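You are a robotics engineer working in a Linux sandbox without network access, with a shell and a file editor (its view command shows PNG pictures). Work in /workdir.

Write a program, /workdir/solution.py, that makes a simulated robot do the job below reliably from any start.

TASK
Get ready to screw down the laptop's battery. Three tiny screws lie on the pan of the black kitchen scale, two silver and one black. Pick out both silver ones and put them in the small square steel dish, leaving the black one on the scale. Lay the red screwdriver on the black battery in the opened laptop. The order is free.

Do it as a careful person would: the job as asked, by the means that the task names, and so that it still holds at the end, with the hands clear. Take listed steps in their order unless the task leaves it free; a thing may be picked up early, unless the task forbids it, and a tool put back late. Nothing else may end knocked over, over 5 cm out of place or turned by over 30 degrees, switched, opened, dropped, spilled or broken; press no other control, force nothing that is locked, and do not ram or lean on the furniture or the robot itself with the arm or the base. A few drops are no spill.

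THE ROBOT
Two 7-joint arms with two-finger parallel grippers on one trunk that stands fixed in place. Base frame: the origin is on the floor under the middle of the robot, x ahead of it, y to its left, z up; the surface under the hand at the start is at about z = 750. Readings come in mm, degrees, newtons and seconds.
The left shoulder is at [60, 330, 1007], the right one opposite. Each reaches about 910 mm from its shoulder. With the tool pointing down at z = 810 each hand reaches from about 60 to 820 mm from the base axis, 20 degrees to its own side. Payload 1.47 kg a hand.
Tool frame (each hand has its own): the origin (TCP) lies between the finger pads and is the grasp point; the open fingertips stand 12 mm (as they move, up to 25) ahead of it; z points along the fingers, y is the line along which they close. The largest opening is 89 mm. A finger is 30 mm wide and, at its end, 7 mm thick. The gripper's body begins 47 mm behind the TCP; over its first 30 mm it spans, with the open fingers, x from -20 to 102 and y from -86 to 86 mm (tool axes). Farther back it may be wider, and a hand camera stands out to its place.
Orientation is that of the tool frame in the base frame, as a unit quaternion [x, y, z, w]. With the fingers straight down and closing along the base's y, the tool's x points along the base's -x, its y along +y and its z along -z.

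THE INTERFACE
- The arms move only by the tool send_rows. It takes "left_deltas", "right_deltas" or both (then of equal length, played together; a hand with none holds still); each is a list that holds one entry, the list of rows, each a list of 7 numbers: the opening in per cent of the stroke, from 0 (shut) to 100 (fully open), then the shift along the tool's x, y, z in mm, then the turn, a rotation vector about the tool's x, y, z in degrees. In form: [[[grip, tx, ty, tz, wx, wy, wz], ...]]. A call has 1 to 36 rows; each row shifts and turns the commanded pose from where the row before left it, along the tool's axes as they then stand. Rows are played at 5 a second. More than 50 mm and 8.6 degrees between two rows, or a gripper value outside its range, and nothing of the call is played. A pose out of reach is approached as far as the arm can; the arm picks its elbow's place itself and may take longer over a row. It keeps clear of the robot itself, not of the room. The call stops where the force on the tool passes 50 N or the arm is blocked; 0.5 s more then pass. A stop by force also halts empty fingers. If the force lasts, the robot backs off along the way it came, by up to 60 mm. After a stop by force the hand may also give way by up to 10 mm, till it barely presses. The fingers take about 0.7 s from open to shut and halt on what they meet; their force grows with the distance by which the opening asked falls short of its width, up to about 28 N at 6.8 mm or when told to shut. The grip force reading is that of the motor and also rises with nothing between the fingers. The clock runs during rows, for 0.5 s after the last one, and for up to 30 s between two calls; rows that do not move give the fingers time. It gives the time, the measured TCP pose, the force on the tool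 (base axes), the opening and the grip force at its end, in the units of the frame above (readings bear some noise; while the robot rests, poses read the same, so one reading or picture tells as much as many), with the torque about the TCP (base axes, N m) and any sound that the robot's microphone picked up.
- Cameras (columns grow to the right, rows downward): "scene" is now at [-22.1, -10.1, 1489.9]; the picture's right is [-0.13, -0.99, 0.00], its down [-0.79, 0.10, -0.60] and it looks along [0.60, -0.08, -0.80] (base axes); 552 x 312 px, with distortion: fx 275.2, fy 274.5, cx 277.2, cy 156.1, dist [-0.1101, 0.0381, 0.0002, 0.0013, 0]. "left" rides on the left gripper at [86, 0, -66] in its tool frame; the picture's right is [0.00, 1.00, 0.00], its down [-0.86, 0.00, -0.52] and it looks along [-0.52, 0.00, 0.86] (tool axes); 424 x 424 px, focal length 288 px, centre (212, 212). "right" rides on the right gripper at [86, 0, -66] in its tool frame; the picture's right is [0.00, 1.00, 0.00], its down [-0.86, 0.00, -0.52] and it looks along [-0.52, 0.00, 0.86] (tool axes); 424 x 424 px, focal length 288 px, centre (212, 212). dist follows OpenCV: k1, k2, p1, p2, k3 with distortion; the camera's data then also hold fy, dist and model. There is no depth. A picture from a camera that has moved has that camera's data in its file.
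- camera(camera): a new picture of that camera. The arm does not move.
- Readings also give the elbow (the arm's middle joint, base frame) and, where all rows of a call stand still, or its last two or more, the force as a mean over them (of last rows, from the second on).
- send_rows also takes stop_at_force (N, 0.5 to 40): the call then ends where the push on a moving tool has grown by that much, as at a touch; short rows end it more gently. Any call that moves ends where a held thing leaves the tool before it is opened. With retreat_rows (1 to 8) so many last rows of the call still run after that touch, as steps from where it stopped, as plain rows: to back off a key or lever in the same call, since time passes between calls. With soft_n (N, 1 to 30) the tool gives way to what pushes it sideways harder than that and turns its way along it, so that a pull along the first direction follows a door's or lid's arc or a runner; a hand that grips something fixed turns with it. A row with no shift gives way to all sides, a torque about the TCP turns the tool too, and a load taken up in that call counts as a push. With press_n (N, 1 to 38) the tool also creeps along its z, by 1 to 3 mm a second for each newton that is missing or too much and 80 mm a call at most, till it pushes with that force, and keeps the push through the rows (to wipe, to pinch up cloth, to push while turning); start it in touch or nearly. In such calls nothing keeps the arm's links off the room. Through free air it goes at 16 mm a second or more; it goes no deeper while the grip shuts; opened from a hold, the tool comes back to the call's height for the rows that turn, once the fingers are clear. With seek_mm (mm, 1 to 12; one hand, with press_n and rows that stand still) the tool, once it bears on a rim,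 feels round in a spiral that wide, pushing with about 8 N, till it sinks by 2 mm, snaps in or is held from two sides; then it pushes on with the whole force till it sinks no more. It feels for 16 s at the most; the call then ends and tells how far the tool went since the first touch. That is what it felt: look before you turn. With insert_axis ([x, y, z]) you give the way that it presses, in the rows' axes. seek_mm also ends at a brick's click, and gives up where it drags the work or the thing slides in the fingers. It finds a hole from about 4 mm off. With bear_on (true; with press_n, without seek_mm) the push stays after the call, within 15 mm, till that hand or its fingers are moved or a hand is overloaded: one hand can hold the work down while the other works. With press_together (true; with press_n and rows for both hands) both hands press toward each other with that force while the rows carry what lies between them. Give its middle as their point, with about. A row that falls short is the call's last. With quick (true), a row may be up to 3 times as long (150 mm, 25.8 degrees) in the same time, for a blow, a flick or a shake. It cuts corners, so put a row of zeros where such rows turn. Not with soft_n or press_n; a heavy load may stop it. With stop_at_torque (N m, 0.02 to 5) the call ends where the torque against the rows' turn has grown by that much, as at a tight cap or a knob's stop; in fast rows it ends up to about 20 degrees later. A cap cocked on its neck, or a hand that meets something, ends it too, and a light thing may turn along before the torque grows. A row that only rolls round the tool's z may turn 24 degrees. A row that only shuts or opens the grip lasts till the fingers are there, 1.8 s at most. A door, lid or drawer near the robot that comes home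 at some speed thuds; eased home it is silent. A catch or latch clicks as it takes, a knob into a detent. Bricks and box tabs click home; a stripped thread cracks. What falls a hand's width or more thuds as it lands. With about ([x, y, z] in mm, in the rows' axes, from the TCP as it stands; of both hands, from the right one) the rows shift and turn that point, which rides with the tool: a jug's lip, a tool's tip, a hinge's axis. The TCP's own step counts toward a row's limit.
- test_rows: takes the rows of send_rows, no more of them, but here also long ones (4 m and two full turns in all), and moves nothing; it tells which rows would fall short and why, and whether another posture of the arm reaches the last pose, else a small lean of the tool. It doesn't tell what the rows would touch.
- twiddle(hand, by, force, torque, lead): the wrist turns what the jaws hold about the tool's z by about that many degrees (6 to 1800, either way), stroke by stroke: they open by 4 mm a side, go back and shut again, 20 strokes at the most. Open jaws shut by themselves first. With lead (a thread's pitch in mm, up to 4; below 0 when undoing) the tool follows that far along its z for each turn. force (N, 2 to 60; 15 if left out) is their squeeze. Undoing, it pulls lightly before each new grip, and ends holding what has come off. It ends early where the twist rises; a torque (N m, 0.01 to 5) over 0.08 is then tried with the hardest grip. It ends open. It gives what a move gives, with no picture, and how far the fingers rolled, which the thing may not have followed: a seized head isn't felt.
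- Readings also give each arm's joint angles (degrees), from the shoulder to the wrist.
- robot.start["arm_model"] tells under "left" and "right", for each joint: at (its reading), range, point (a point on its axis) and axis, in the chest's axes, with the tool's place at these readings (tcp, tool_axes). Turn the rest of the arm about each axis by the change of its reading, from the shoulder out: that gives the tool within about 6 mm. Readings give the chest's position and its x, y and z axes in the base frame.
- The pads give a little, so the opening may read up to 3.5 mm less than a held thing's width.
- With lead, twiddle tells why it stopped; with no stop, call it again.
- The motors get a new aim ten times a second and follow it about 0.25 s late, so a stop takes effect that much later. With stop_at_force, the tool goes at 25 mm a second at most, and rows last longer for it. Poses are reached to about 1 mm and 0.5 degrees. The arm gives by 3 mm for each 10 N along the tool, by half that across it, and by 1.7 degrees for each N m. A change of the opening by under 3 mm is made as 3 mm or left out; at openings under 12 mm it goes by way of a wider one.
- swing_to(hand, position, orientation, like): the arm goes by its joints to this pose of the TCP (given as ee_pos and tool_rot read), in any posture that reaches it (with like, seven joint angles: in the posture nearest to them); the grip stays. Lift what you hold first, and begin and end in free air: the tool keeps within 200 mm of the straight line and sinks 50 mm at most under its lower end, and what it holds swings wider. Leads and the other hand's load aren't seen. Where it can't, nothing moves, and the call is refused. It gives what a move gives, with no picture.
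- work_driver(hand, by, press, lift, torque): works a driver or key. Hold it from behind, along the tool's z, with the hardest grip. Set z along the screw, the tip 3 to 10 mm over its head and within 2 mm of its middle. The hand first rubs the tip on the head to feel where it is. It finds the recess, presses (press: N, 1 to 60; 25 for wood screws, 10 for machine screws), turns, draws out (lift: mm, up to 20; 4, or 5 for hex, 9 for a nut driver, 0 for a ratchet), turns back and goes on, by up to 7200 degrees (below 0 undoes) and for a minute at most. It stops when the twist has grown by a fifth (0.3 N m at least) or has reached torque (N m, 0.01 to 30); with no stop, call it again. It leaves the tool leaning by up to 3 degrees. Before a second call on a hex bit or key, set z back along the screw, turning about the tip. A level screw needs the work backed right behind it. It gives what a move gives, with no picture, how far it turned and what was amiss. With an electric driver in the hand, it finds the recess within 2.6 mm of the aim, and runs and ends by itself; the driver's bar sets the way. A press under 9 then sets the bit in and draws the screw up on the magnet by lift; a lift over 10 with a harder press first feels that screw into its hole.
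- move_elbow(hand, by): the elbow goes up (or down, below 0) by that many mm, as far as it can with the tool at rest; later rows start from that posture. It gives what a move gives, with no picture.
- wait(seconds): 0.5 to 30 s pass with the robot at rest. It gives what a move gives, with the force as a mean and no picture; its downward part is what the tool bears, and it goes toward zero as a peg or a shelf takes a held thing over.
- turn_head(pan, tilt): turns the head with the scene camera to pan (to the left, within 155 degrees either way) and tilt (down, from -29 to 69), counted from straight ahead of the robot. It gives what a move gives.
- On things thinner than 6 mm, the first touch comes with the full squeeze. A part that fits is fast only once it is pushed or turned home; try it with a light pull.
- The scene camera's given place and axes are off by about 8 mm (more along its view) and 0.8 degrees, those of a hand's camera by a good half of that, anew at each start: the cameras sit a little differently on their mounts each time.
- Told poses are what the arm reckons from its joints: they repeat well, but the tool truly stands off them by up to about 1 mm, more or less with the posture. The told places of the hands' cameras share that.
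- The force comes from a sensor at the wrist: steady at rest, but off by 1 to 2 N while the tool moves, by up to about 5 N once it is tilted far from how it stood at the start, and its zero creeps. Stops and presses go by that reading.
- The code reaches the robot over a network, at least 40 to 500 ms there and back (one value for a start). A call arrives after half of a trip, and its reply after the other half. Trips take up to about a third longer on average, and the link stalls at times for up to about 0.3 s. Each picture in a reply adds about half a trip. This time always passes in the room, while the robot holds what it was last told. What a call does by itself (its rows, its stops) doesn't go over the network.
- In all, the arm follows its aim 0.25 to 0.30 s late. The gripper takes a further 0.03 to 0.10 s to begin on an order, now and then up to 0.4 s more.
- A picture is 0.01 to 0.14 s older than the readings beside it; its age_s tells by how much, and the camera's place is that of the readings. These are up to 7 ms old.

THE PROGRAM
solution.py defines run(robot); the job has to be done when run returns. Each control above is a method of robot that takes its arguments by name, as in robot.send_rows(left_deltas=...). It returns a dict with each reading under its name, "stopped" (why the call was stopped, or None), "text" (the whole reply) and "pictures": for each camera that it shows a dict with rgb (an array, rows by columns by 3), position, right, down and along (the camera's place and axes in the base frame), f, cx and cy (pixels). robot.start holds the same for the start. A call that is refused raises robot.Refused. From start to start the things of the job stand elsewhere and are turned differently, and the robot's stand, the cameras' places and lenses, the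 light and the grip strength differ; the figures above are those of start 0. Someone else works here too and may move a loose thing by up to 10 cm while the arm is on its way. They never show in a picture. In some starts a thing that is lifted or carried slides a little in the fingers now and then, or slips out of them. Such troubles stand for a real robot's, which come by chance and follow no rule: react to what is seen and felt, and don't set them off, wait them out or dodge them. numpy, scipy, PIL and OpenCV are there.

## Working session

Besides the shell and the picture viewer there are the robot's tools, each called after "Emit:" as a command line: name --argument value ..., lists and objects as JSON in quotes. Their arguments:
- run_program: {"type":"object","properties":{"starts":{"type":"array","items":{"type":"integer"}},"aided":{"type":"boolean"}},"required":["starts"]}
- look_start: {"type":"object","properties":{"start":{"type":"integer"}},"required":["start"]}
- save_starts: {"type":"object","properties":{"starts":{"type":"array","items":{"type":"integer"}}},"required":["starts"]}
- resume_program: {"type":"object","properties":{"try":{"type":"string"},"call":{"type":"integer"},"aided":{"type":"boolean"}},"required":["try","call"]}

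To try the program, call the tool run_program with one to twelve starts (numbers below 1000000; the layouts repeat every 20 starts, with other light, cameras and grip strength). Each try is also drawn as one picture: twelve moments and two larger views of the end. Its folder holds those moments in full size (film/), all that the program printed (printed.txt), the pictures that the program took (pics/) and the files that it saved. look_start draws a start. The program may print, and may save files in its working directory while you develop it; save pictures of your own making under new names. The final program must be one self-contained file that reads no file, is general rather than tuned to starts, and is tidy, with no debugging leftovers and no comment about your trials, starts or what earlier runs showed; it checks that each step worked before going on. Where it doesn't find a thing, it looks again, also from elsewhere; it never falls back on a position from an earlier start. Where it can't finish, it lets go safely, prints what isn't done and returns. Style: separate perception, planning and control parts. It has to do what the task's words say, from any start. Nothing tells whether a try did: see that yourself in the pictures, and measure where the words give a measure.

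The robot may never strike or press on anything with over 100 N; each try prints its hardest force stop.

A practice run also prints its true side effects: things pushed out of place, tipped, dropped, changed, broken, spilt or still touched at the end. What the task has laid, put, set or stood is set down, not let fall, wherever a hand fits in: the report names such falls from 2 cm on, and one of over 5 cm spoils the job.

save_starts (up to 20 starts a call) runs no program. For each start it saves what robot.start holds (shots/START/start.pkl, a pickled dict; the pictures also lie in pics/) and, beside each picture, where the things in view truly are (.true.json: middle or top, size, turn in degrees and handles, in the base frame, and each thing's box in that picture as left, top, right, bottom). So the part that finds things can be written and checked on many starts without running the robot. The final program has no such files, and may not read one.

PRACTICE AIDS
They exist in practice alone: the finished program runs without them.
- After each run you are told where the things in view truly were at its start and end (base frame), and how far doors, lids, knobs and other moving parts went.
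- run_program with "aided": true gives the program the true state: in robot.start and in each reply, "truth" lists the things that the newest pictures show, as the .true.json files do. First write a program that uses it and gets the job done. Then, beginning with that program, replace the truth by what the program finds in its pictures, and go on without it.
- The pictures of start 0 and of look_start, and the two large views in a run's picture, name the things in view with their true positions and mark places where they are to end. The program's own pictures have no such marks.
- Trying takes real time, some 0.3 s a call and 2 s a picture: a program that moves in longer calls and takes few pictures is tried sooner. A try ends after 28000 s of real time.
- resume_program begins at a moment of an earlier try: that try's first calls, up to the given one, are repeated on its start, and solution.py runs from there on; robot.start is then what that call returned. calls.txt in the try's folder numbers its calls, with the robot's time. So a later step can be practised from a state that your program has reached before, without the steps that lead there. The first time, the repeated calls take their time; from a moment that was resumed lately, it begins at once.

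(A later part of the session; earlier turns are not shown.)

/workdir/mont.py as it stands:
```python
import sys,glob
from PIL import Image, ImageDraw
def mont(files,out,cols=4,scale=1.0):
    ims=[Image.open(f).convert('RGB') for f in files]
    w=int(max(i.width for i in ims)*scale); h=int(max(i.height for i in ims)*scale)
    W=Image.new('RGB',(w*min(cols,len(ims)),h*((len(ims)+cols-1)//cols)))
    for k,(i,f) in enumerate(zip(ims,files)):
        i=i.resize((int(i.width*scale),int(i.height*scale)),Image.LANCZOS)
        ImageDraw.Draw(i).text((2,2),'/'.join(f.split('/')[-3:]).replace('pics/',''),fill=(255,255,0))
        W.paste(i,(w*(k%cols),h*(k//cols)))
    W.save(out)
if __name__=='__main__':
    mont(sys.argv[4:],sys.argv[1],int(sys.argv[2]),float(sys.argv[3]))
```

View /workdir/pics/a.png

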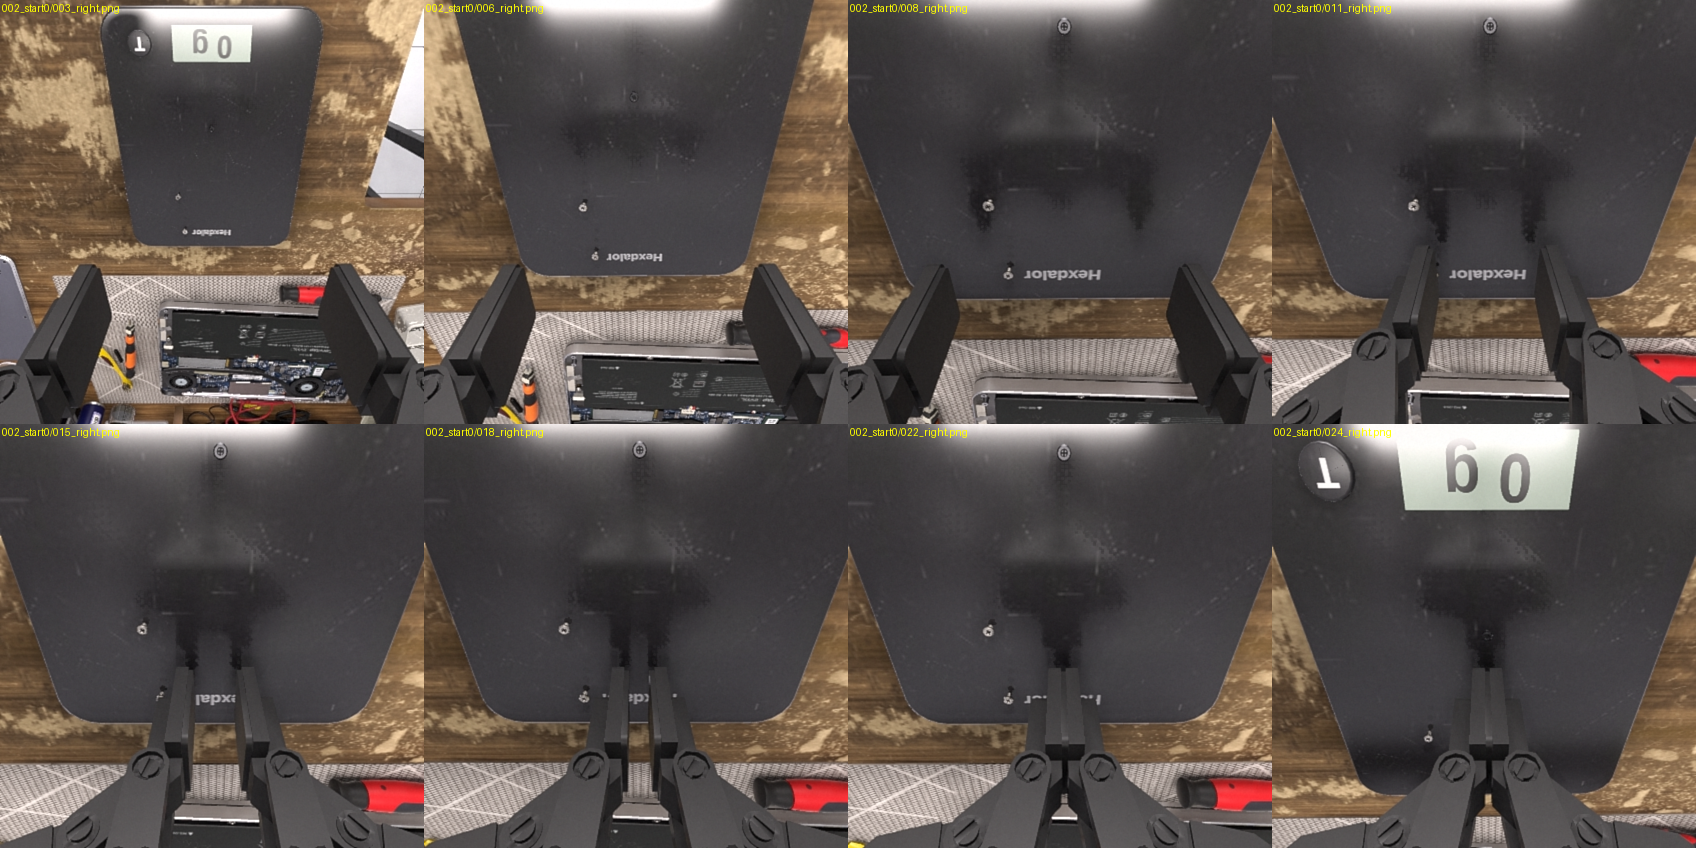

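View /workdir/pics/b.png

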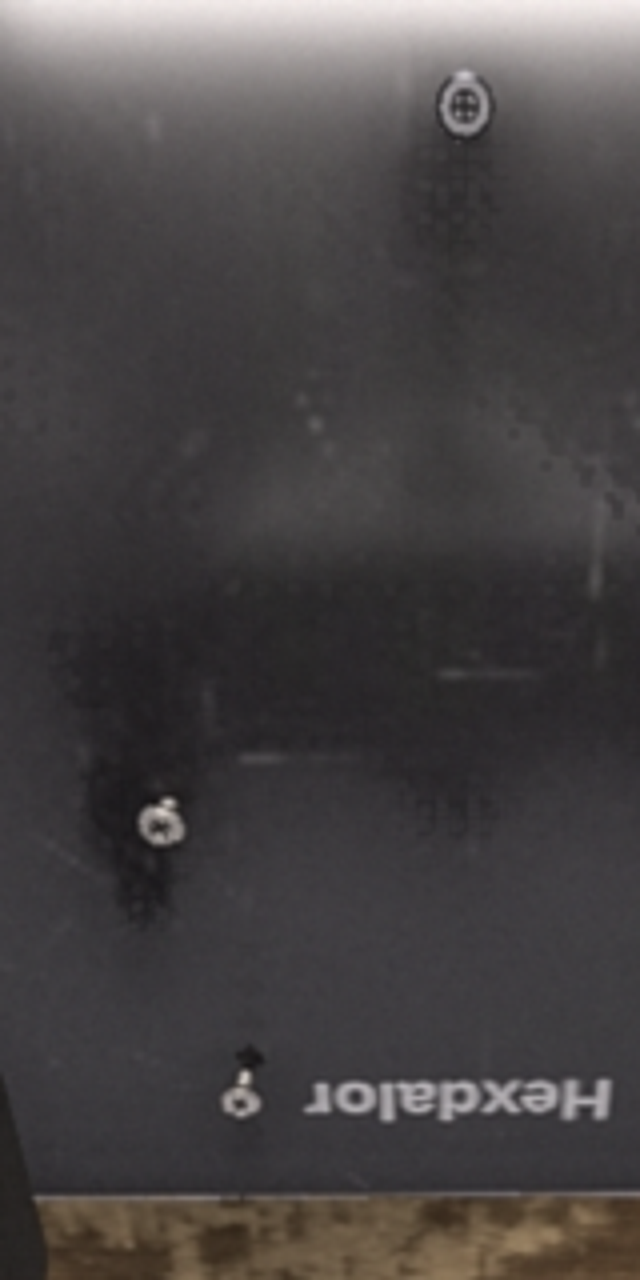

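```bash
cd /workdir; cat > lib0.py <<'E'
import numpy as np, pickle
from scipy.spatial.transform import Rotation as Rot

def down(yaw=0.0):
    return Rot.from_euler('z', yaw, degrees=True) * Rot.from_quat([0,1,0,0])

class Arm:
    def __init__(s, robot, hand):
        s.robot=robot; s.hand=hand; s.last=robot.start; s.grip=100
        s.cp=s.pos; s.cr=s.rot
    @property
    def pos(s): return np.array(s.last[s.hand+'_ee_pos'],float)
    @property
    def rot(s): return Rot.from_quat(s.last[s.hand+'_tool_rot'])
    def rows(s,p,r,grip,step=40):
        p0,r0=s.cp,s.cr
        rv=(r0.inv()*r).as_rotvec(degrees=True)
        n=max(1,int(np.ceil(max(np.linalg.norm(p-p0)/step,np.linalg.norm(rv)/8))))
        rows=[]
        for i in range(n):
            ri=r0*Rot.from_rotvec(rv*i/n,degrees=True)
            rows.append([grip,*ri.inv().apply((p-p0)/n),*(rv/n)])
        return [[float(v) for v in x] for x in rows]
    def send(s,rows,**k):
        s.last=s.robot.send_rows(**{s.hand+'_deltas':[rows]},**k)
        L=s.last
        print(s.hand,'t',L['time'],'pos',L[s.hand+'_ee_pos'],'err',np.round(s.pos-s.cp,1),np.round((s.rot*s.cr.inv()).as_rotvec(degrees=True),1),'F',L[s.hand+'_wrist_force'],'w',L[s.hand+'_gripper_width'],L[s.hand+'_grasp_force'],L['stopped'])
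        if L['stopped']: s.cp=s.pos; s.cr=s.rot; print(L['text'][:400])
        return L
    def move(s,p,r=None,grip=None,step=40,hold=0,**k):
        if grip is not None: s.grip=grip
        p=np.array(p,float); r=s.cr if r is None else r
        rows=s.rows(p,r,s.grip,step)+[[s.grip,0,0,0,0,0,0]]*hold
        s.cp,s.cr=p,r
        return s.send(rows,**k)
E
cat lib0.py > solution.py; cat >> solution.py <<'E'

def run(robot):
    T={t['name']:t for t in robot.start['truth']}
    sc=np.array(T['kitchen scale']['centre']); dish=np.array(T['steel screw dish']['centre'])
    R=Arm(robot,'right'); L=Arm(robot,'left')
    L.move([420,330,1050],down())
    R.move([460,-20,900],down())
    R.move([460,-20,810],down())
    print('small steps')
    for d in [(0,.4,0)]*4+[(0,-.4,0)]*5+[(0,0,-.4)]*4+[(0,0,.4)]*4+[(.4,0,0)]*3+[(-.4,0,0)]*3:
        R.move(R.cp+d)
    print('touch')
    for g in (0,15,25,40,60):
        R.move([460,-20,800],down(),grip=g,hold=4)
        R.move([460,-20,778],step=2,stop_at_force=2)
        R.move(R.cp,hold=3)
        R.move(R.cp+(0,0,1),hold=3)
        R.move([460,-20,800],down())
    R.move([475,-83,830],down(),grip=22,hold=3)
    robot.camera(camera='right')
    R.move([475,-83,800],down(),hold=2)
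    robot.camera(camera='right')
    R.move([475,-83,785],step=2,stop_at_force=2)
    R.move(R.cp+(0,0,1),hold=1)
    robot.camera(camera='right')
    R.move(R.cp,grip=0,hold=4)
    robot.camera(camera='right')
    R.move(R.cp+(0,0,22),step=8)
    r=robot.camera(camera='right'); print([t for t in r['truth'] if t['name'].endswith('screw')])
    R.move([dish[0],dish[1],R.cp[2]],step=25)
    r=robot.camera(camera='right'); print([t for t in r['truth'] if t['name'].endswith('screw')])
    R.move([dish[0],dish[1],785],step=10)
    R.move([dish[0],dish[1],770],step=2,stop_at_force=2)
    R.move(R.cp+(0,0,1),hold=1)
    R.move(R.cp,grip=18,hold=4)
    r=robot.camera(camera='right'); print([t for t in r['truth'] if t['name'].endswith('screw')])
    R.move(R.cp+(0,0,50),step=15)
    r=robot.camera(camera='right'); print([t for t in r['truth'] if t['name'].endswith('screw')])
    R.move(R.cp+(50,0,0),step=15,grip=100)
    r=robot.camera(camera='right'); print([t for t in r['truth'] if t['name'].endswith('screw')])
E
```

```text
(no output)
```

Emit:
run_program --starts '[0]' --aided true

```text
start 0: the program ran to its end; ended at 89 s after 73 calls; force stops 0; side effects: none; picture: runs/003_start0/film.png
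truly, at the start (base frame, mm): steel screw dish middle [434.0, -318.0, 765.0], turned 171.0 degrees; red precision screwdriver middle [625.0, 124.0, 762.0], turned -94.0 degrees; fitted laptop battery middle [705.0, 19.0, 764.0], turned -94.0 degrees; kitchen scale tare button middle [344.0, -105.0, 769.0], slid to -0.0 (shut 0.0, open 2.0); kitchen scale middle [430.0, -50.0, 759.0], turned -90.0 degrees; red screwdriver's swivel cap middle [620.0, 49.0, 762.0], turned to -0.0 degrees (shut 0.0, open 360.0); laptop bottom cover middle [659.0, -457.0, 752.0], turned -95.0 degrees; orange screwdriver middle [728.0, -170.0, 758.0], turned -7.0 degrees
truly, at the end (base frame, mm): steel screw dish middle [434.0, -318.0, 765.0], turned 171.0 degrees; battery screw middle [434.0, -318.0, 757.0], turned 95.0 degrees; red precision screwdriver middle [625.0, 124.0, 762.0], turned -94.0 degrees; fitted laptop battery middle [705.0, 19.0, 764.0], turned -94.0 degrees; laptop bottom cover middle [659.0, -457.0, 752.0], turned -95.0 degrees; kitchen scale tare button middle [344.0, -105.0, 769.0], slid to -0.0 (shut 0.0, open 2.0); kitchen scale middle [430.0, -50.0, 759.0], turned -90.0 degrees; orange screwdriver middle [728.0, -170.0, 758.0], turned -7.0 degrees; loose rubber foot middle [766.0, -195.0, 753.0], turned 10.0 degrees; cleaning toothbrush middle [779.0, -211.0, 758.0], turned 20.0 degrees; bit holder cover middle [809.0, -377.0, 794.0], turned -90.0 degrees; screw box lid middle [665.0, 445.0, 855.0], turned to 125.6 degrees (shut 0.0, open 185.0); screwdriver bit holder middle [830.0, -313.0, 777.0], turned -90.0 degrees; foil-wrapped SSD middle [764.0, -62.0, 764.0], turned -95.0 degrees; red screwdriver's swivel cap middle [620.0, 49.0, 762.0], turned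 to -0.0 degrees (shut 0.0, open 360.0); right laptop fan middle [812.0, -98.0, 766.0], turned to 0.0 degrees (shut 0.0, open 360.0)
truly, parts that move: kitchen scale tare button slides from 0 (shut) to 2 (open) mm: -0 at the start, -0 to -0 on the way, -0 at the end; red screwdriver's swivel cap turns from 0 (shut) to 360 (open) degrees: -0 at the start, -0 to -0 on the way, -0 at the end; screw box lid turns from 0 (shut) to 185 (open) degrees: 125.6 at the start, 125.6 to 125.6 on the way, 125.6 at the end; laptop screen turns from 0 (shut) to 130 (open) degrees: -0 at the start, -0 to -0 on the way, -0 at the end; right laptop fan turns from 0 (shut) to 360 (open) degrees: 0 at the start, 0 to 0 on the way, 0 at the end; orange screwdriver's swivel cap turns from 0 (shut) to 360 (open) degrees: 0 at the start, 0 to 0 on the way, 0 at the end

right t 71.4 pos [474.8, -83.0, 794.2] err [-0.3 -0.1 -0.1] [ 0.  -0.  -0.1] F [0.5, 0.5, 0.0] w 20.0 0.0 None
right t 73.7 pos [474.8, -83.0, 794.2] err [-0.3 -0.1 -0.1] [ 0.  -0.  -0.1] F [0.4, 0.5, 0.0] w 4.8 26.3 None
right t 75.2 pos [474.8, -83.5, 816.2] err [-0.3 -0.6 -0.1] [0. 0. 0.] F [0.3, 0.5, -0.3] w 4.8 26.3 None
[{'name': 'battery screw', 'centre': [475.0, -84.0, 793.0], 'size': [5.0, 5.0, 5.0], 'yaw': 95.0, 'tilt': 1, 'foot_top_z': [791.0, 796.0]}, {'name': 'odd black screw', 'centre': [408.0, -50.0, 771.0], 'size': [5.0, 5.0, 5.0], 'yaw': -90.0, 'tilt': 0, 'foot_top_z': [768.0, 773.0]}]
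right t 78.3 pos [433.5, -317.8, 816.0] err [-0.5  0.2 -0.3] [0. 0. 0.] F [0.0, 0.8, 0.4] w 4.8 26.0 None
[{'name': 'battery screw', 'centre': [434.0, -319.0, 793.0], 'size': [5.0, 5.0, 5.0], 'yaw': 95.0, 'tilt': 1, 'foot_top_z': [791.0, 796.0]}]
right t 80.1 pos [433.1, -318.2, 784.9] err [-0.9 -0.2 -0.1] [0. 0. 0.] F [0.6, 0.5, 0.3] w 4.8 25.8 None
right t 81.8 pos [434.0, -318.3, 779.3] err [ 0.  -0.3  9.3] [ 0.  -0.  -0.1] F [0.3, 0.6, -0.2] w 4.8 25.7 stopped in row 5 (right hand): the force on the tool changed by as much as was asked; the commanded pose now lies on the row's line, as far along as the tool got
time: 81.8
left_ee_pos: [420.2, 330.3, 1049.8]
left_tool_rot: [0.0, 1.0, 0.0, 0.0]
left_wrist_force: [0.0, -0.3, 0.0]
left_wrist_torque: [0.06, 0.0, 0.0]
left_gripper_width: 88.8
left_grasp_force: 0.1
left_joint angles: [37.5, -27.5, -30.0, 125.6, -13.6, 79.0, -167.0]
left_elbow: [1.1, 409.0, 1287.9]
right_ee_pos: [434.0, -318.3, 779.3]
right_tool_rot: [0.001, 1.0, 0.0, 0.001]
right_wrist_force: [
right t 82.9 pos [433.7, -318.3, 780.2] err [-0.3  0.  -0.1] [-0.   0.   0.1] F [0.3, 0.4, -0.1] w 4.8 26.1 None
right t 84.8 pos [433.7, -318.4, 780.2] err [-0.3 -0.1 -0.1] [0. 0. 0.] F [0.4, 0.5, 0.2] w 16.0 0.1 None
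[{'name': 'battery screw', 'centre': [434.0, -318.0, 757.0], 'size': [5.0, 5.0, 5.0], 'yaw': 95.0, 'tilt': 0, 'foot_top_z': [754.0, 759.0]}]
right t 86.6 pos [433.7, -318.1, 830.1] err [-0.3  0.2 -0.2] [-0.  -0.1  0.1] F [0.3, 0.4, -0.4] w 16.0 0.1 None
[{'name': 'battery screw', 'centre': [434.0, -318.0, 757.0], 'size': [5.0, 5.0, 5.0], 'yaw': 95.0, 'tilt': 0, 'foot_top_z': [754.0, 759.0]}]
right t 88.3 pos [483.4, -318.6, 829.7] err [-0.6 -0.3 -0.6] [0.  0.2 0.1] F [0.3, 0.3, -0.4] w 88.8 0.0 None
[{'name': 'battery screw', 'centre': [434.0, -318.0, 757.0], 'size': [5.0, 5.0, 5.0], 'yaw': 95.0, 'tilt': 0, 'foot_top_z': [754.0, 759.0]}]
```

```bash
cd /workdir; grep "^right t\|^small\|^touch" runs/003_start0/printed.txt | cut -c1-150 | head -62; python3 mont.py pics/a.png 5 0.8 $(ls runs/003_start0/pics/*right.png | tail -9)
```

```text
right t 4.5 pos [460.2, -20.0, 899.7] err [ 0.2  0.  -0.3] [-0.1  0.1  0. ] F [0.0, 0.5, -0.2] w 88.8 0.0 None
right t 5.8 pos [459.6, -19.7, 810.2] err [-0.4  0.3  0.2] [-0.1  0.1  0. ] F [0.9, 0.0, -0.2] w 88.8 0.1 None
small steps
right t 6.7 pos [459.9, -19.8, 810.7] err [-0.1 -0.2  0.7] [0. 0. 0.] F [0.1, 0.3, 0.1] w 88.8 0.0 None
right t 7.7 pos [460.3, -19.1, 810.2] err [0.3 0.1 0.2] [0. 0. 0.] F [0.0, 0.6, 0.1] w 88.8 0.1 None
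right t 8.7 pos [460.3, -19.0, 810.3] err [ 0.3 -0.2  0.3] [0. 0. 0.] F [-0.1, 0.4, 0.0] w 88.8 0.1 None
right t 9.6 pos [460.4, -17.9, 810.4] err [0.4 0.5 0.4] [0. 0. 0.] F [-0.2, 0.6, 0.2] w 88.8 0.1 None
right t 10.5 pos [460.3, -18.9, 810.4] err [ 0.3 -0.1  0.4] [0. 0. 0.] F [0.0, 0.5, -0.1] w 88.8 0.0 None
right t 11.4 pos [460.3, -18.9, 810.3] err [0.3 0.3 0.3] [0. 0. 0.] F [-0.1, 0.4, -0.1] w 88.8 0.0 None
right t 12.3 pos [460.3, -18.9, 810.3] err [0.3 0.7 0.3] [0. 0. 0.] F [0.2, 0.5, 0.3] w 88.8 0.1 None
right t 13.2 pos [459.9, -19.8, 810.4] err [-0.1  0.2  0.4] [0. 0. 0.] F [0.1, 0.7, 0.2] w 88.8 0.0 None
right t 14.1 pos [459.9, -19.9, 810.3] err [-0.1  0.5  0.3] [0. 0. 0.] F [-0.1, 0.6, -0.1] w 88.8 0.2 None
right t 15.0 pos [459.9, -19.9, 810.3] err [-0.1  0.5  0.7] [0. 0. 0.] F [0.1, 0.5, -0.1] w 88.8 0.0 None
right t 15.9 pos [460.1, -19.9, 809.2] err [0.1 0.5 0. ] [0. 0. 0.] F [0.3, 0.6, 0.0] w 88.8 0.0 None
right t 16.8 pos [460.1, -19.9, 809.3] err [0.1 0.5 0.5] [0. 0. 0.] F [0.3, 0.6, 0.2] w 88.8 0.1 None
right t 17.7 pos [460.2, -19.9, 808.3] err [ 0.2  0.5 -0.1] [0. 0. 0.] F [0.3, 0.7, 0.0] w 88.8 0.0 None
right t 18.6 pos [459.9, -19.9, 809.3] err [-0.1  0.5  0.5] [0. 0. 0.] F [0.1, 0.2, -0.5] w 88.8 0.0 None
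right t 19.6 pos [460.0, -20.0, 809.2] err [0.  0.4 0. ] [0. 0. 0.] F [0.3, 0.4, -0.3] w 88.8 0.0 None
right t 20.4 pos [459.9, -20.0, 809.2] err [-0.1  0.4 -0.4] [0. 0. 0.] F [0.1, 0.4, -0.5] w 88.8 0.1 None
right t 21.4 pos [460.0, -19.9, 810.2] err [0.  0.5 0.2] [0. 0. 0.] F [0.3, 0.2, -0.3] w 88.8 0.1 None
right t 22.3 pos [460.0, -19.9, 810.1] err [-0.4  0.5  0.1] [0. 0. 0.] F [0.2, 0.2, -0.4] w 88.8 0.1 None
right t 23.1 pos [461.0, -20.0, 810.1] err [0.2 0.4 0.1] [0. 0. 0.] F [0.3, 0.3, -0.3] w 88.8 0.2 None
right t 24.1 pos [461.0, -19.9, 810.2] err [-0.2  0.5  0.2] [0. 0. 0.] F [0.2, 0.4, -0.2] w 88.8 0.0 None
right t 25.0 pos [461.0, -19.9, 810.2] err [0.2 0.5 0.2] [0. 0. 0.] F [0.1, 0.6, -0.3] w 88.8 0.1 None
right t 25.9 pos [461.0, -19.9, 810.2] err [0.6 0.5 0.2] [0. 0. 0.] F [0.2, 0.4, -0.1] w 88.8 0.0 None
right t 26.8 pos [460.1, -20.0, 810.4] err [0.1 0.4 0.4] [0. 0. 0.] F [0.3, 0.2, -0.4] w 88.8 0.1 None
touch
right t 28.6 pos [460.1, -19.7, 800.0] err [0.1 0.3 0. ] [0. 0. 0.] F [0.5, 0.2, 0.1] w 0.0 22.9 None
right t 30.4 pos [459.7, -19.3, 792.2] err [-0.3  0.7 14.2] [0. 0. 0.] F [0.4, 0.0, 0.5] w 0.0 22.6 stopped in row 6 (right hand): the force on the to
right t 31.9 pos [459.6, -19.2, 792.2] err [-0.1  0.1  0. ] [0. 0. 0.] F [0.3, 0.2, 0.3] w 0.0 22.3 None
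right t 33.4 pos [459.5, -19.3, 793.4] err [-0.2  0.   0.2] [0. 0. 0.] F [0.2, 0.3, 0.2] w 0.0 22.8 None
right t 34.3 pos [460.2, -21.0, 800.1] err [ 0.2 -1.   0.1] [ 0.   0.  -0.1] F [0.1, 0.4, -0.3] w 0.0 22.2 None
right t 36.2 pos [460.2, -21.0, 800.1] err [ 0.2 -1.   0.1] [ 0.   0.  -0.1] F [0.0, 0.5, -0.3] w 12.8 0.1 None
right t 38.0 pos [460.3, -20.4, 793.3] err [ 0.3 -0.4 15.3] [ 0.   0.  -0.1] F [0.3, 0.0, 0.0] w 12.8 0.0 stopped in row 6 (right hand): the force on 
right t 39.5 pos [460.2, -20.3, 793.4] err [-0.1  0.1  0.1] [0.  0.  0.1] F [0.3, 0.2, -0.1] w 12.8 0.0 None
right t 41.0 pos [460.2, -20.4, 794.0] err [-0.1  0.  -0.3] [0.  0.  0.1] F [0.3, 0.2, 0.0] w 12.8 0.0 None
right t 41.9 pos [460.2, -20.6, 799.7] err [ 0.2 -0.6 -0.3] [ 0.  -0.1 -0.1] F [0.3, 0.6, -0.4] w 12.8 0.2 None
right t 43.8 pos [460.2, -20.6, 799.8] err [ 0.2 -0.6 -0.2] [ 0.  -0.1 -0.1] F [0.4, 0.5, -0.4] w 22.0 0.0 None
right t 45.6 pos [460.2, -20.0, 793.3] err [ 0.2  0.  15.3] [ 0.   0.  -0.1] F [0.0, 0.2, 0.4] w 22.0 0.0 stopped in row 5 (right hand): the force on 
right t 47.1 pos [460.3, -20.0, 793.3] err [0.1 0.  0. ] [-0.  -0.1 -0. ] F [0.1, 0.3, 0.1] w 22.0 0.0 None
right t 48.6 pos [460.1, -20.0, 794.1] err [-0.1  0.  -0.2] [-0.  -0.1 -0. ] F [0.1, 0.4, 0.0] w 22.0 0.0 None
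right t 49.5 pos [460.2, -20.1, 800.0] err [ 0.2 -0.1  0. ] [ 0.  -0.1 -0.1] F [0.2, 0.4, -0.2] w 22.0 0.1 None
right t 51.4 pos [460.2, -20.1, 800.0] err [ 0.2 -0.1  0. ] [ 0.  -0.1  0.5] F [0.3, 0.5, -0.1] w 36.0 0.1 None
right t 53.2 pos [459.8, -20.0, 792.4] err [-0.2  0.  14.4] [0.  0.  0.5] F [0.6, 0.4, 0.1] w 36.0 0.1 stopped in row 6 (right hand): the force on the
right t 54.8 pos [459.8, -20.1, 792.4] err [ 0.  -0.1  0. ] [ 0.  -0.1  0. ] F [0.5, 0.4, -0.2] w 36.0 0.0 None
right t 56.2 pos [459.5, -19.9, 793.7] err [-0.3  0.1  0.3] [ 0.  -0.1  0. ] F [0.4, 0.3, 0.0] w 36.0 0.1 None
right t 57.2 pos [460.2, -20.0, 799.8] err [ 0.2  0.  -0.2] [ 0.  -0.1 -0.1] F [0.0, 0.5, 0.0] w 36.0 0.1 None
right t 59.1 pos [460.3, -20.1, 799.7] err [ 0.3 -0.1 -0.3] [ 0.  -0.1 -0.1] F [0.2, 0.5, 0.0] w 52.8 0.0 None
right t 61.2 pos [459.8, -19.8, 790.4] err [-0.2  0.2 12.4] [ 0.   0.  -0.1] F [0.3, 0.2, -0.1] w 52.8 0.1 stopped in row 7 (right hand): the force on
right t 62.7 pos [459.8, -19.8, 790.4] err [0. 0. 0.] [-0.  -0.1 -0. ] F [0.3, 0.2, 0.2] w 52.8 0.0 None
right t 64.2 pos [459.7, -20.1, 791.4] err [-0.1 -0.3  0. ] [-0.  -0.1 -0. ] F [0.3, 0.4, -0.1] w 52.8 0.0 None
right t 65.0 pos [460.4, -20.3, 800.1] err [ 0.4 -0.3  0.1] [ 0.  -0.1  0. ] F [0.8, 0.5, 0.0] w 52.8 0.0 None
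right t 66.8 pos [474.8, -83.7, 829.7] err [-0.2 -0.7 -0.3] [ 0.  -0.1 -0.1] F [0.7, 0.8, -0.2] w 20.0 0.1 None
right t 68.3 pos [474.8, -83.6, 799.7] err [-0.2 -0.6 -0.3] [ 0.  -0.1 -0.1] F [0.1, 0.2, -0.1] w 20.0 0.0 None
right t 70.2 pos [475.1, -82.9, 793.3] err [0.1 0.1 8.3] [ 0.  -0.1  0. ] F [0.4, 0.3, 0.0] w 20.0 0.0 stopped in row 5 (right hand): the force on the
right t 71.4 pos [474.8, -83.0, 794.2] err [-0.3 -0.1 -0.1] [ 0.  -0.  -0.1] F [0.5, 0.5, 0.0] w 20.0 0.0 None
right t 73.7 pos [474.8, -83.0, 794.2] err [-0.3 -0.1 -0.1] [ 0.  -0.  -0.1] F [0.4, 0.5, 0.0] w 4.8 26.3 None
right t 75.2 pos [474.8, -83.5, 816.2] err [-0.3 -0.6 -0.1] [0. 0. 0.] F [0.3, 0.5, -0.3] w 4.8 26.3 None
right t 78.3 pos [433.5, -317.8, 816.0] err [-0.5  0.2 -0.3] [0. 0. 0.] F [0.0, 0.8, 0.4] w 4.8 26.0 None
right t 80.1 pos [433.1, -318.2, 784.9] err [-0.9 -0.2 -0.1] [0. 0. 0.] F [0.6, 0.5, 0.3] w 4.8 25.8 None
right t 81.8 pos [434.0, -318.3, 779.3] err [ 0.  -0.3  9.3] [ 0.  -0.  -0.1] F [0.3, 0.6, -0.2] w 4.8 25.7 stopped in row 5 (right hand): the force o
right t 82.9 pos [433.7, -318.3, 780.2] err [-0.3  0.  -0.1] [-0.   0.   0.1] F [0.3, 0.4, -0.1] w 4.8 26.1 None
```

View /workdir/pics/a.png

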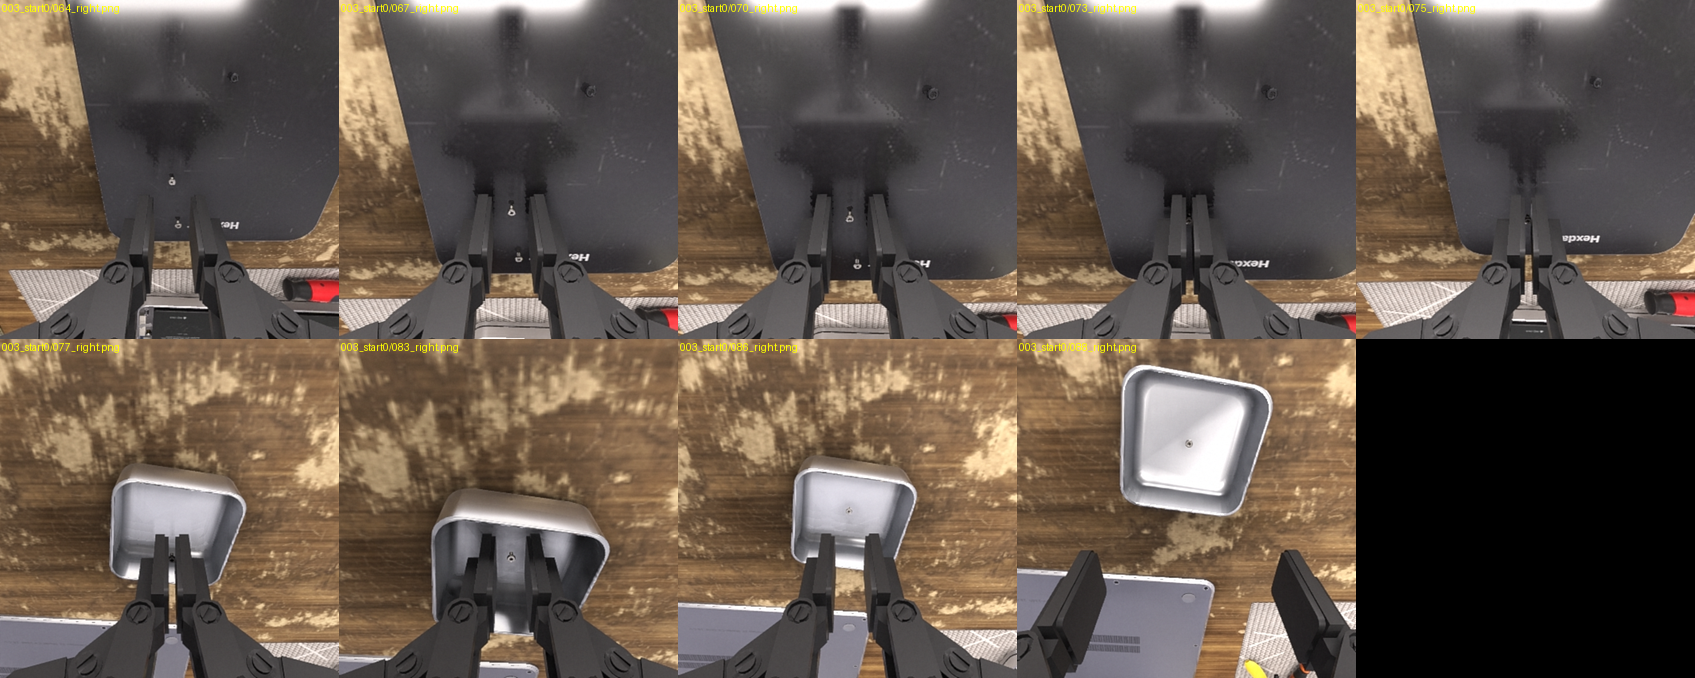

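```bash
cd /workdir; sed -i "s/; print(L\['text'\]\[:400\])//" lib0.py; python3 - <<'E'
s=open('/workdir/lib0.py').read()
s=s.replace("        return s.send(rows,**k)","        while len(rows)>36:\n            s.robot.send_rows(**{s.hand+'_deltas':[rows[:36]]},**k); rows=rows[36:]\n        return s.send(rows,**k)")
s=s.replace("(r0.inv()*r).as_rotvec(degrees=True)","(r0.inv()*r).as_rotvec(degrees=True)")
open('/workdir/lib0.py','w').write(s)
E
cat lib0.py > solution.py; cat >> solution.py <<'E'
import json
LOG=[]
def run(robot):
    T={}
    def snap(cam,tag):
        r=robot.camera(camera=cam)
        T.update({t['name']:t for t in r['truth']})
        T['screws']=[t for t in r['truth'] if t['name']=='battery screw']
        LOG.append(dict(tag=tag,cam=cam,pic=r['pictures'][cam],truth=r['truth']))
        print(tag,[(t['name'][:9],t['centre'],t['yaw']) for t in r['truth'] if t['name'] in('battery screw','odd black screw','steel screw dish','red precision screwdriver','kitchen scale')])
    try: job(robot,T,snap)
    finally: pickle.dump(LOG,open('log.pkl','wb'))
def job(robot,T,snap):
    T.update({t['name']:t for t in robot.start['truth']})
    C=lambda n: np.array(T[n]['centre'])
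    R=Arm(robot,'right'); L=Arm(robot,'left')
    R.move([430,-260,1050],down())
    L.move([470,200,1050],down(),hold=1)
    snap('left','survey'); snap('right','survey'); snap('scene','survey')
    d=C('red precision screwdriver')
    for yaw in (-35,25,90):
        L.move([d[0]-40,d[1]-20,930],down(yaw),hold=1); snap('left','lcal')
    print(L.last['text'][-300:])
    d=C('red precision screwdriver'); yaw=T['red precision screwdriver']['yaw']+180
    L.move([d[0],d[1],860],down(yaw),hold=1); snap('left','drv_high')
    d=C('red precision screwdriver'); yaw=T['red precision screwdriver']['yaw']+180
    u=np.array([np.cos(np.radians(yaw)),np.sin(np.radians(yaw)),0])
    g=d-18*u
    L.move([g[0],g[1],810],down(yaw),grip=42,hold=3); snap('left','drv_hover')
    L.move([g[0],g[1],779],step=3,stop_at_force=4); snap('left','drv_low')
    L.move(L.cp,grip=0,hold=4)
    L.move(L.cp+(0,0,35),step=10); snap('left','drv_held')
    b=C('fitted laptop battery')-18*u
    for lean in (0,5,10,15,20,25,30):
        r=Rot.from_rotvec(-lean*u,degrees=True)*down(yaw)
        p=np.array([b[0],b[1],810.])-r.apply([0,0,17])
        t=robot.test_rows(left_deltas=[L.rows(p,r,0)])
        print(lean,t['text'][:300], {k:v for k,v in t.items() if k!='text'})
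    lean={705:5,755:15,805:22}[int(T['fitted laptop battery']['centre'][0]/5+.5)*5]
    r=Rot.from_rotvec(-lean*u,degrees=True)*down(yaw)
    p=np.array([b[0],b[1],800.])-r.apply([0,0,17])
    L.move(p,r,step=20); snap('left','drv_over')
    L.move(p-(0,0,30),r,step=2,stop_at_force=3)
    L.move(L.cp+(0,0,1))
    L.move(L.cp,grip=36,hold=4); snap('left','drv_rel')
    L.move(L.cp-r.apply([0,0,60]),step=15); snap('left','drv_rel')
    L.move([b[0]-130,b[1]+30,930],down(0),grip=100,hold=1); snap('left','drv_check')
    L.move([400,350,1050],down())
    s=C('kitchen scale')
    for yaw in (50,-10,-70,-130,-190,-250):
        R.move([s[0],s[1],890],down(yaw),hold=1); snap('right','ring')
    print(R.last['text'][-300:])
    for yaw in (-180,-90,0):
        R.move([s[0],s[1],850],down(yaw),hold=1); snap('right','ringlow')
        if len(T['screws'])==2: screws=[t['centre'] for t in T['screws']]
    dish=C('steel screw dish')
    for k,q in enumerate(screws):
        for yaw in (45,-75,-195):
            u=np.array([np.cos(np.radians(yaw)),np.sin(np.radians(yaw))])
            R.move([*(q[:2]+20*u),815],down(yaw),grip=100,hold=1); snap('right',f'close{k}')
        R.move(R.cp,down(-100))
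        R.move([*q[:2],803],down(0),grip=24,hold=3); snap('right',f'hover{k}')
        q=min([t['centre'] for t in T['screws']],key=lambda c:np.linalg.norm(np.subtract(c,q)))
        R.move([*q[:2],803])
        R.move([*q[:2],785],step=2,stop_at_force=2)
        R.move(R.cp+(0,0,1),hold=1)
        R.move(R.cp,grip=0,hold=4)
        R.move(R.cp+(0,0,22),step=8)
        dish=C('steel screw dish')
        R.move([dish[0]+30,dish[1],R.cp[2]],step=25,hold=1); snap('right','dish_look')
        dish=C('steel screw dish')
        R.move([dish[0],dish[1]+(k-.5)*16,R.cp[2]],step=25,hold=1); snap('right','dish_hover')
        R.move([*R.cp[:2],790],step=10)
        R.move([*R.cp[:2],770],step=2,stop_at_force=2)
        R.move(R.cp+(0,0,1),hold=1); snap('right','dish_in')
        R.move(R.cp,grip=16,hold=4)
        R.move(R.cp+(0,0,50),step=15)
        for yaw in (0,-90):
            u=np.array([np.cos(np.radians(yaw)),np.sin(np.radians(yaw))])
            R.move([*(dish[:2]+40*u),830],down(yaw),grip=100,hold=1); snap('right',f'dish_check{k}')
    R.move([430,-260,1000],down())
E
cp solution.py collect1.py
```

```text
(no output)
```

Emit:
run_program --starts '[1,2]' --aided true

```text
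start 1: the program ran to its end; ended at 192 s after 113 calls; force stops 0; side effects: none; picture: runs/004_start1/film.png
truly, at the start (base frame, mm): steel screw dish middle [495.0, -390.0, 765.0], turned -178.0 degrees; red precision screwdriver middle [675.0, 174.0, 762.0], turned -94.0 degrees; fitted laptop battery middle [755.0, 69.0, 764.0], turned -94.0 degrees; kitchen scale tare button middle [394.0, -55.0, 769.0], slid to -0.0 (shut 0.0, open 2.0); kitchen scale middle [480.0, 0.0, 759.0], turned -90.0 degrees; red screwdriver's swivel cap middle [670.0, 99.0, 762.0], turned to -0.0 degrees (shut 0.0, open 360.0)
truly, at the end (base frame, mm): battery screw middle [493.0, -400.0, 756.0], turned -51.0 degrees; steel screw dish middle [495.0, -390.0, 765.0], turned -178.0 degrees; battery screw middle [496.0, -380.0, 757.0], turned -67.0 degrees; red precision screwdriver middle [759.0, 69.0, 777.0], turned -94.0 degrees; fitted laptop battery middle [755.0, 69.0, 764.0], turned -94.0 degrees; kitchen scale tare button middle [394.0, -55.0, 769.0], slid to -0.0 (shut 0.0, open 2.0); kitchen scale middle [480.0, 0.0, 759.0], turned -90.0 degrees; screw box lid middle [715.0, 495.0, 855.0], turned to 125.6 degrees (shut 0.0, open 185.0); laptop bottom cover middle [709.0, -407.0, 752.0], turned -95.0 degrees
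truly, parts that move: kitchen scale tare button slides from 0 (shut) to 2 (open) mm: -0 at the start, -0 to -0 on the way, -0 at the end; red screwdriver's swivel cap turns from 0 (shut) to 360 (open) degrees: -0 at the start, -0 to -0 on the way, -0 at the end; screw box lid turns from 0 (shut) to 185 (open) degrees: 125.6 at the start, 125.6 to 125.6 on the way, 125.6 at the end; laptop screen turns from 0 (shut) to 130 (open) degrees: -0 at the start, -0 to -0 on the way, -0 at the end; left laptop fan turns from 0 (shut) to 360 (open) degrees: 0 at the start, 0 to 0 on the way, 0 at the end; fourth tower drawer slides from 0 (shut) to 105 (open) mm: 0 at the start, 0 to 0 on the way, 0 at the end; top tower drawer slides from 0 (shut) to 105 (open) mm: 0 at the start, 0 to 0 on the way, 0 at the end; middle tower drawer slides from 0 (shut) to 105 (open) mm: 0 at the start, 0 to 0 on the way, 0 at the end
-0.2, 0.0, 0.1] w 4.4 19.6 None
right t 169.8 pos [524.3, -390.2, 814.9] err [-0.7 -0.2 -2.1] [ 0.1  0.  -0. ] F [-0.1, -0.1, -0.1] w 4.4 19.7 None
dish_look [('battery s', [494.0, -396.0, 757.0], -82.0), ('steel scr', [495.0, -390.0, 765.0], -178.0), ('battery s', [525.0, -389.0, 791.0], -68.0), ('red preci', [759.0, 69.0, 777.0], -94.0), ('kitchen s', [480.0, 0.0, 759.0], -90.0)]
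right t 171.8 pos [494.5, -382.0, 814.7] err [-0.5  0.  -2.3] [ 0.1  0.  -0. ] F [-0.1, -0.2, 0.2] w 4.4 19.7 None
dish_hover [('battery s', [494.0, -396.0, 757.0], -82.0), ('steel scr', [495.0, -390.0, 765.0], -178.0), ('battery s', [496.0, -380.0, 791.0], -68.0), ('red preci', [759.0, 69.0, 777.0], -94.0), ('kitchen s', [480.0, 0.0, 759.0], -90.0)]
right t 173.9 pos [494.6, -381.6, 787.8] err [-0.4  0.4 -2.2] [0. 0. 0.] F [0.0, -0.2, 0.4] w 4.4 20.0 None
right t 175.9 pos [494.6, -381.9, 780.5] err [-0.4  0.1 10.5] [ 0.1  0.  -0. ] F [0.0, -0.1, 0.5] w 4.4 19.8 stopped in row 6 (right hand): the force on the tool changed by as much as was asked; the commanded pose now lies on the row's line, as far along as the tool got
right t 177.2 pos [494.6, -381.9, 781.5] err [0. 0. 0.] [-0.1 -0.   0. ] F [-0.2, -0.2, 0.1] w 4.4 19.8 None
dish_in [('battery s', [494.0, -396.0, 757.0], -82.0), ('steel scr', [495.0, -390.0, 765.0], -178.0), ('battery s', [496.0, -380.0, 758.0], -68.0), ('red preci', [759.0, 69.0, 777.0], -94.0), ('kitchen s', [480.0, 0.0, 759.0], -90.0)]
right t 179.8 pos [494.6, -381.9, 781.5] err [0. 0. 0.] [0. 0. 0.] F [-0.3, -0.3, 0.0] w 14.1 0.0 None
right t 181.5 pos [494.4, -381.8, 831.4] err [-0.2  0.1 -0.1] [-0.1 -0.  -0.1] F [-0.3, -0.1, 0.1] w 14.1 0.0 None
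right t 183.7 pos [534.9, -390.2, 830.0] err [-0.1 -0.2  0. ] [ 0.  -0.2  0. ] F [0.0, -0.3, 0.1] w 88.8 0.1 None
dish_check1 [('battery s', [493.0, -400.0, 756.0], -51.0), ('steel scr', [495.0, -390.0, 765.0], -178.0), ('battery s', [496.0, -380.0, 757.0], -67.0), ('red preci', [759.0, 69.0, 777.0], -94.0), ('kitchen s', [480.0, 0.0, 759.0], -90.0)]
right t 187.7 pos [494.9, -430.2, 829.8] err [-0.1 -0.2 -0.2] [ 0.  -0.2 -0.4] F [0.1, -0.3, 0.2] w 88.8 0.1 None
dish_check1 [('battery s', [493.0, -400.0, 756.0], -51.0), ('steel scr', [495.0, -390.0, 765.0], -178.0), ('battery s', [496.0, -380.0, 757.0], -67.0), ('red preci', [759.0, 69.0, 777.0], -94.0), ('kitchen s', [480.0, 0.0, 759.0], -90.0)]
right t 191.5 pos [429.3, -260.2, 1000.5] err [-0.7 -0.2  0.5] [-0.1 -0.3 -0.1] F [0.0, -0.2, 0.2] w 88.8 0.1 None

start 2: the program ran to its end; ended at 149 s after 113 calls; force stops 0; side effects: none; picture: runs/004_start2/film.png
truly, at the start (base frame, mm): steel screw dish middle [552.0, -148.0, 765.0], turned 164.0 degrees; red precision screwdriver middle [725.0, 174.0, 762.0], turned -94.0 degrees; fitted laptop battery middle [805.0, 69.0, 764.0], turned -94.0 degrees; kitchen scale tare button middle [444.0, -55.0, 769.0], slid to -0.0 (shut 0.0, open 2.0); kitchen scale middle [530.0, 0.0, 759.0], turned -90.0 degrees; red screwdriver's swivel cap middle [720.0, 99.0, 762.0], turned to -0.0 degrees (shut 0.0, open 360.0)
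truly, at the end (base frame, mm): battery screw middle [575.0, 56.0, 771.0], turned -176.0 degrees; steel screw dish middle [484.0, -178.0, 765.0], turned 165.0 degrees; red precision screwdriver middle [812.0, 68.0, 777.0], turned -94.0 degrees; fitted laptop battery middle [805.0, 69.0, 764.0], turned -94.0 degrees; kitchen scale tare button middle [444.0, -55.0, 769.0], slid to -0.0 (shut 0.0, open 2.0); kitchen scale middle [530.0, 0.0, 759.0], turned -90.0 degrees; laptop bottom cover middle [759.0, -407.0, 752.0], turned -95.0 degrees; screw box lid middle [765.0, 495.0, 855.0], turned to 125.6 degrees (shut 0.0, open 185.0)
truly, parts that move: kitchen scale tare button slides from 0 (shut) to 2 (open) mm: -0 at the start, -0 to -0 on the way, -0 at the end; red screwdriver's swivel cap turns from 0 (shut) to 360 (open) degrees: -0 at the start, -0 to -0 on the way, -0 at the end; laptop screen turns from 0 (shut) to 130 (open) degrees: -0 at the start, -0 to -0 on the way, -0 at the end; left laptop fan turns from 0 (shut) to 360 (open) degrees: 0 at the start, 0 to 0 on the way, -0 at the end; fourth tower drawer slides from 0 (shut) to 105 (open) mm: 0 at the start, 0 to 0 on the way, 0 at the end; top tower drawer slides from 0 (shut) to 105 (open) mm: 0 at the start, 0 to 0 on the way, 0 at the end; middle tower drawer slides from 0 (shut) to 105 (open) mm: 0 at the start, 0 to 0 on the way, 0 at the end; second tower drawer slides from 0 (shut) to 105 (open) mm: 0 at the start, 0 to 0 on the way, 0 at the end
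[-0.1, 0.3, -0.1] w 4.4 22.1 None
right t 132.2 pos [513.8, -178.0, 816.0] err [-0.2  0.  -0.1] [ 0.1 -0.  -0. ] F [-0.3, 0.2, 0.0] w 4.4 22.3 None
dish_look [('battery s', [575.0, 56.0, 771.0], -176.0), ('steel scr', [484.0, -178.0, 765.0], 165.0), ('battery s', [514.0, -179.0, 792.0], 158.0), ('red preci', [812.0, 68.0, 777.0], -94.0), ('kitchen s', [530.0, 0.0, 759.0], -90.0)]
right t 133.6 pos [484.3, -170.0, 816.1] err [0.3 0.  0. ] [ 0.1 -0.1  0. ] F [-0.1, -0.1, -0.1] w 4.4 21.7 None
dish_hover [('battery s', [575.0, 56.0, 771.0], -176.0), ('steel scr', [484.0, -178.0, 765.0], 165.0), ('battery s', [484.0, -171.0, 792.0], 158.0), ('red preci', [812.0, 68.0, 777.0], -94.0), ('kitchen s', [530.0, 0.0, 759.0], -90.0)]
right t 134.9 pos [484.0, -170.0, 789.5] err [ 0.   0.  -0.5] [ 0.1 -0.1  0. ] F [-0.2, -0.3, 0.1] w 4.4 22.8 None
right t 136.8 pos [483.4, -169.9, 780.3] err [-0.6  0.1 10.3] [ 0.1 -0.  -0. ] F [0.0, 0.2, 0.3] w 4.4 21.9 stopped in row 7 (right hand): the force on the tool changed by as much as was asked; the commanded pose now lies on the row's line, as far along as the tool got
right t 137.8 pos [483.6, -169.9, 781.3] err [0.2 0.  0. ] [ 0.  -0.1  0. ] F [-0.1, 0.0, 0.1] w 4.4 21.9 None
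dish_in [('battery s', [575.0, 56.0, 771.0], -176.0), ('steel scr', [484.0, -178.0, 765.0], 165.0), ('battery s', [483.0, -170.0, 758.0], 158.0), ('red preci', [812.0, 68.0, 777.0], -94.0), ('kitchen s', [530.0, 0.0, 759.0], -90.0)]
right t 139.8 pos [483.6, -169.9, 781.3] err [0.2 0.  0. ] [ 0.  -0.1  0. ] F [0.0, 0.1, 0.2] w 14.0 0.1 None
right t 141.2 pos [483.2, -170.4, 830.7] err [-0.2 -0.5 -0.6] [ 0.  -0.1  0. ] F [-0.1, 0.0, 0.0] w 14.0 0.1 None
right t 142.4 pos [524.2, -177.5, 829.6] err [ 0.2  0.5 -0.4] [0.  0.1 0. ] F [-0.1, 0.0, -0.2] w 88.9 0.1 None
dish_check1 [('battery s', [575.0, 56.0, 771.0], -176.0), ('steel scr', [484.0, -178.0, 765.0], 165.0), ('battery s', [484.0, -170.0, 757.0], 158.0), ('red preci', [812.0, 68.0, 777.0], -94.0), ('kitchen s', [530.0, 0.0, 759.0], -90.0)]
right t 145.8 pos [484.4, -218.2, 830.0] err [ 0.4 -0.2  0. ] [-0.2 -0.2  0.3] F [0.0, -0.1, 0.0] w 88.9 0.0 None
dish_check1 [('battery s', [575.0, 56.0, 771.0], -176.0), ('steel scr', [484.0, -178.0, 765.0], 165.0), ('battery s', [484.0, -170.0, 757.0], 158.0), ('red preci', [812.0, 68.0, 777.0], -94.0), ('kitchen s', [530.0, 0.0, 759.0], -90.0)]
right t 148.9 pos [430.4, -260.3, 1000.7] err [ 0.4 -0.3  0.7] [ 0.3 -0.3  0.2] F [0.0, 0.0, -0.1] w 88.9 0.0 None
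```

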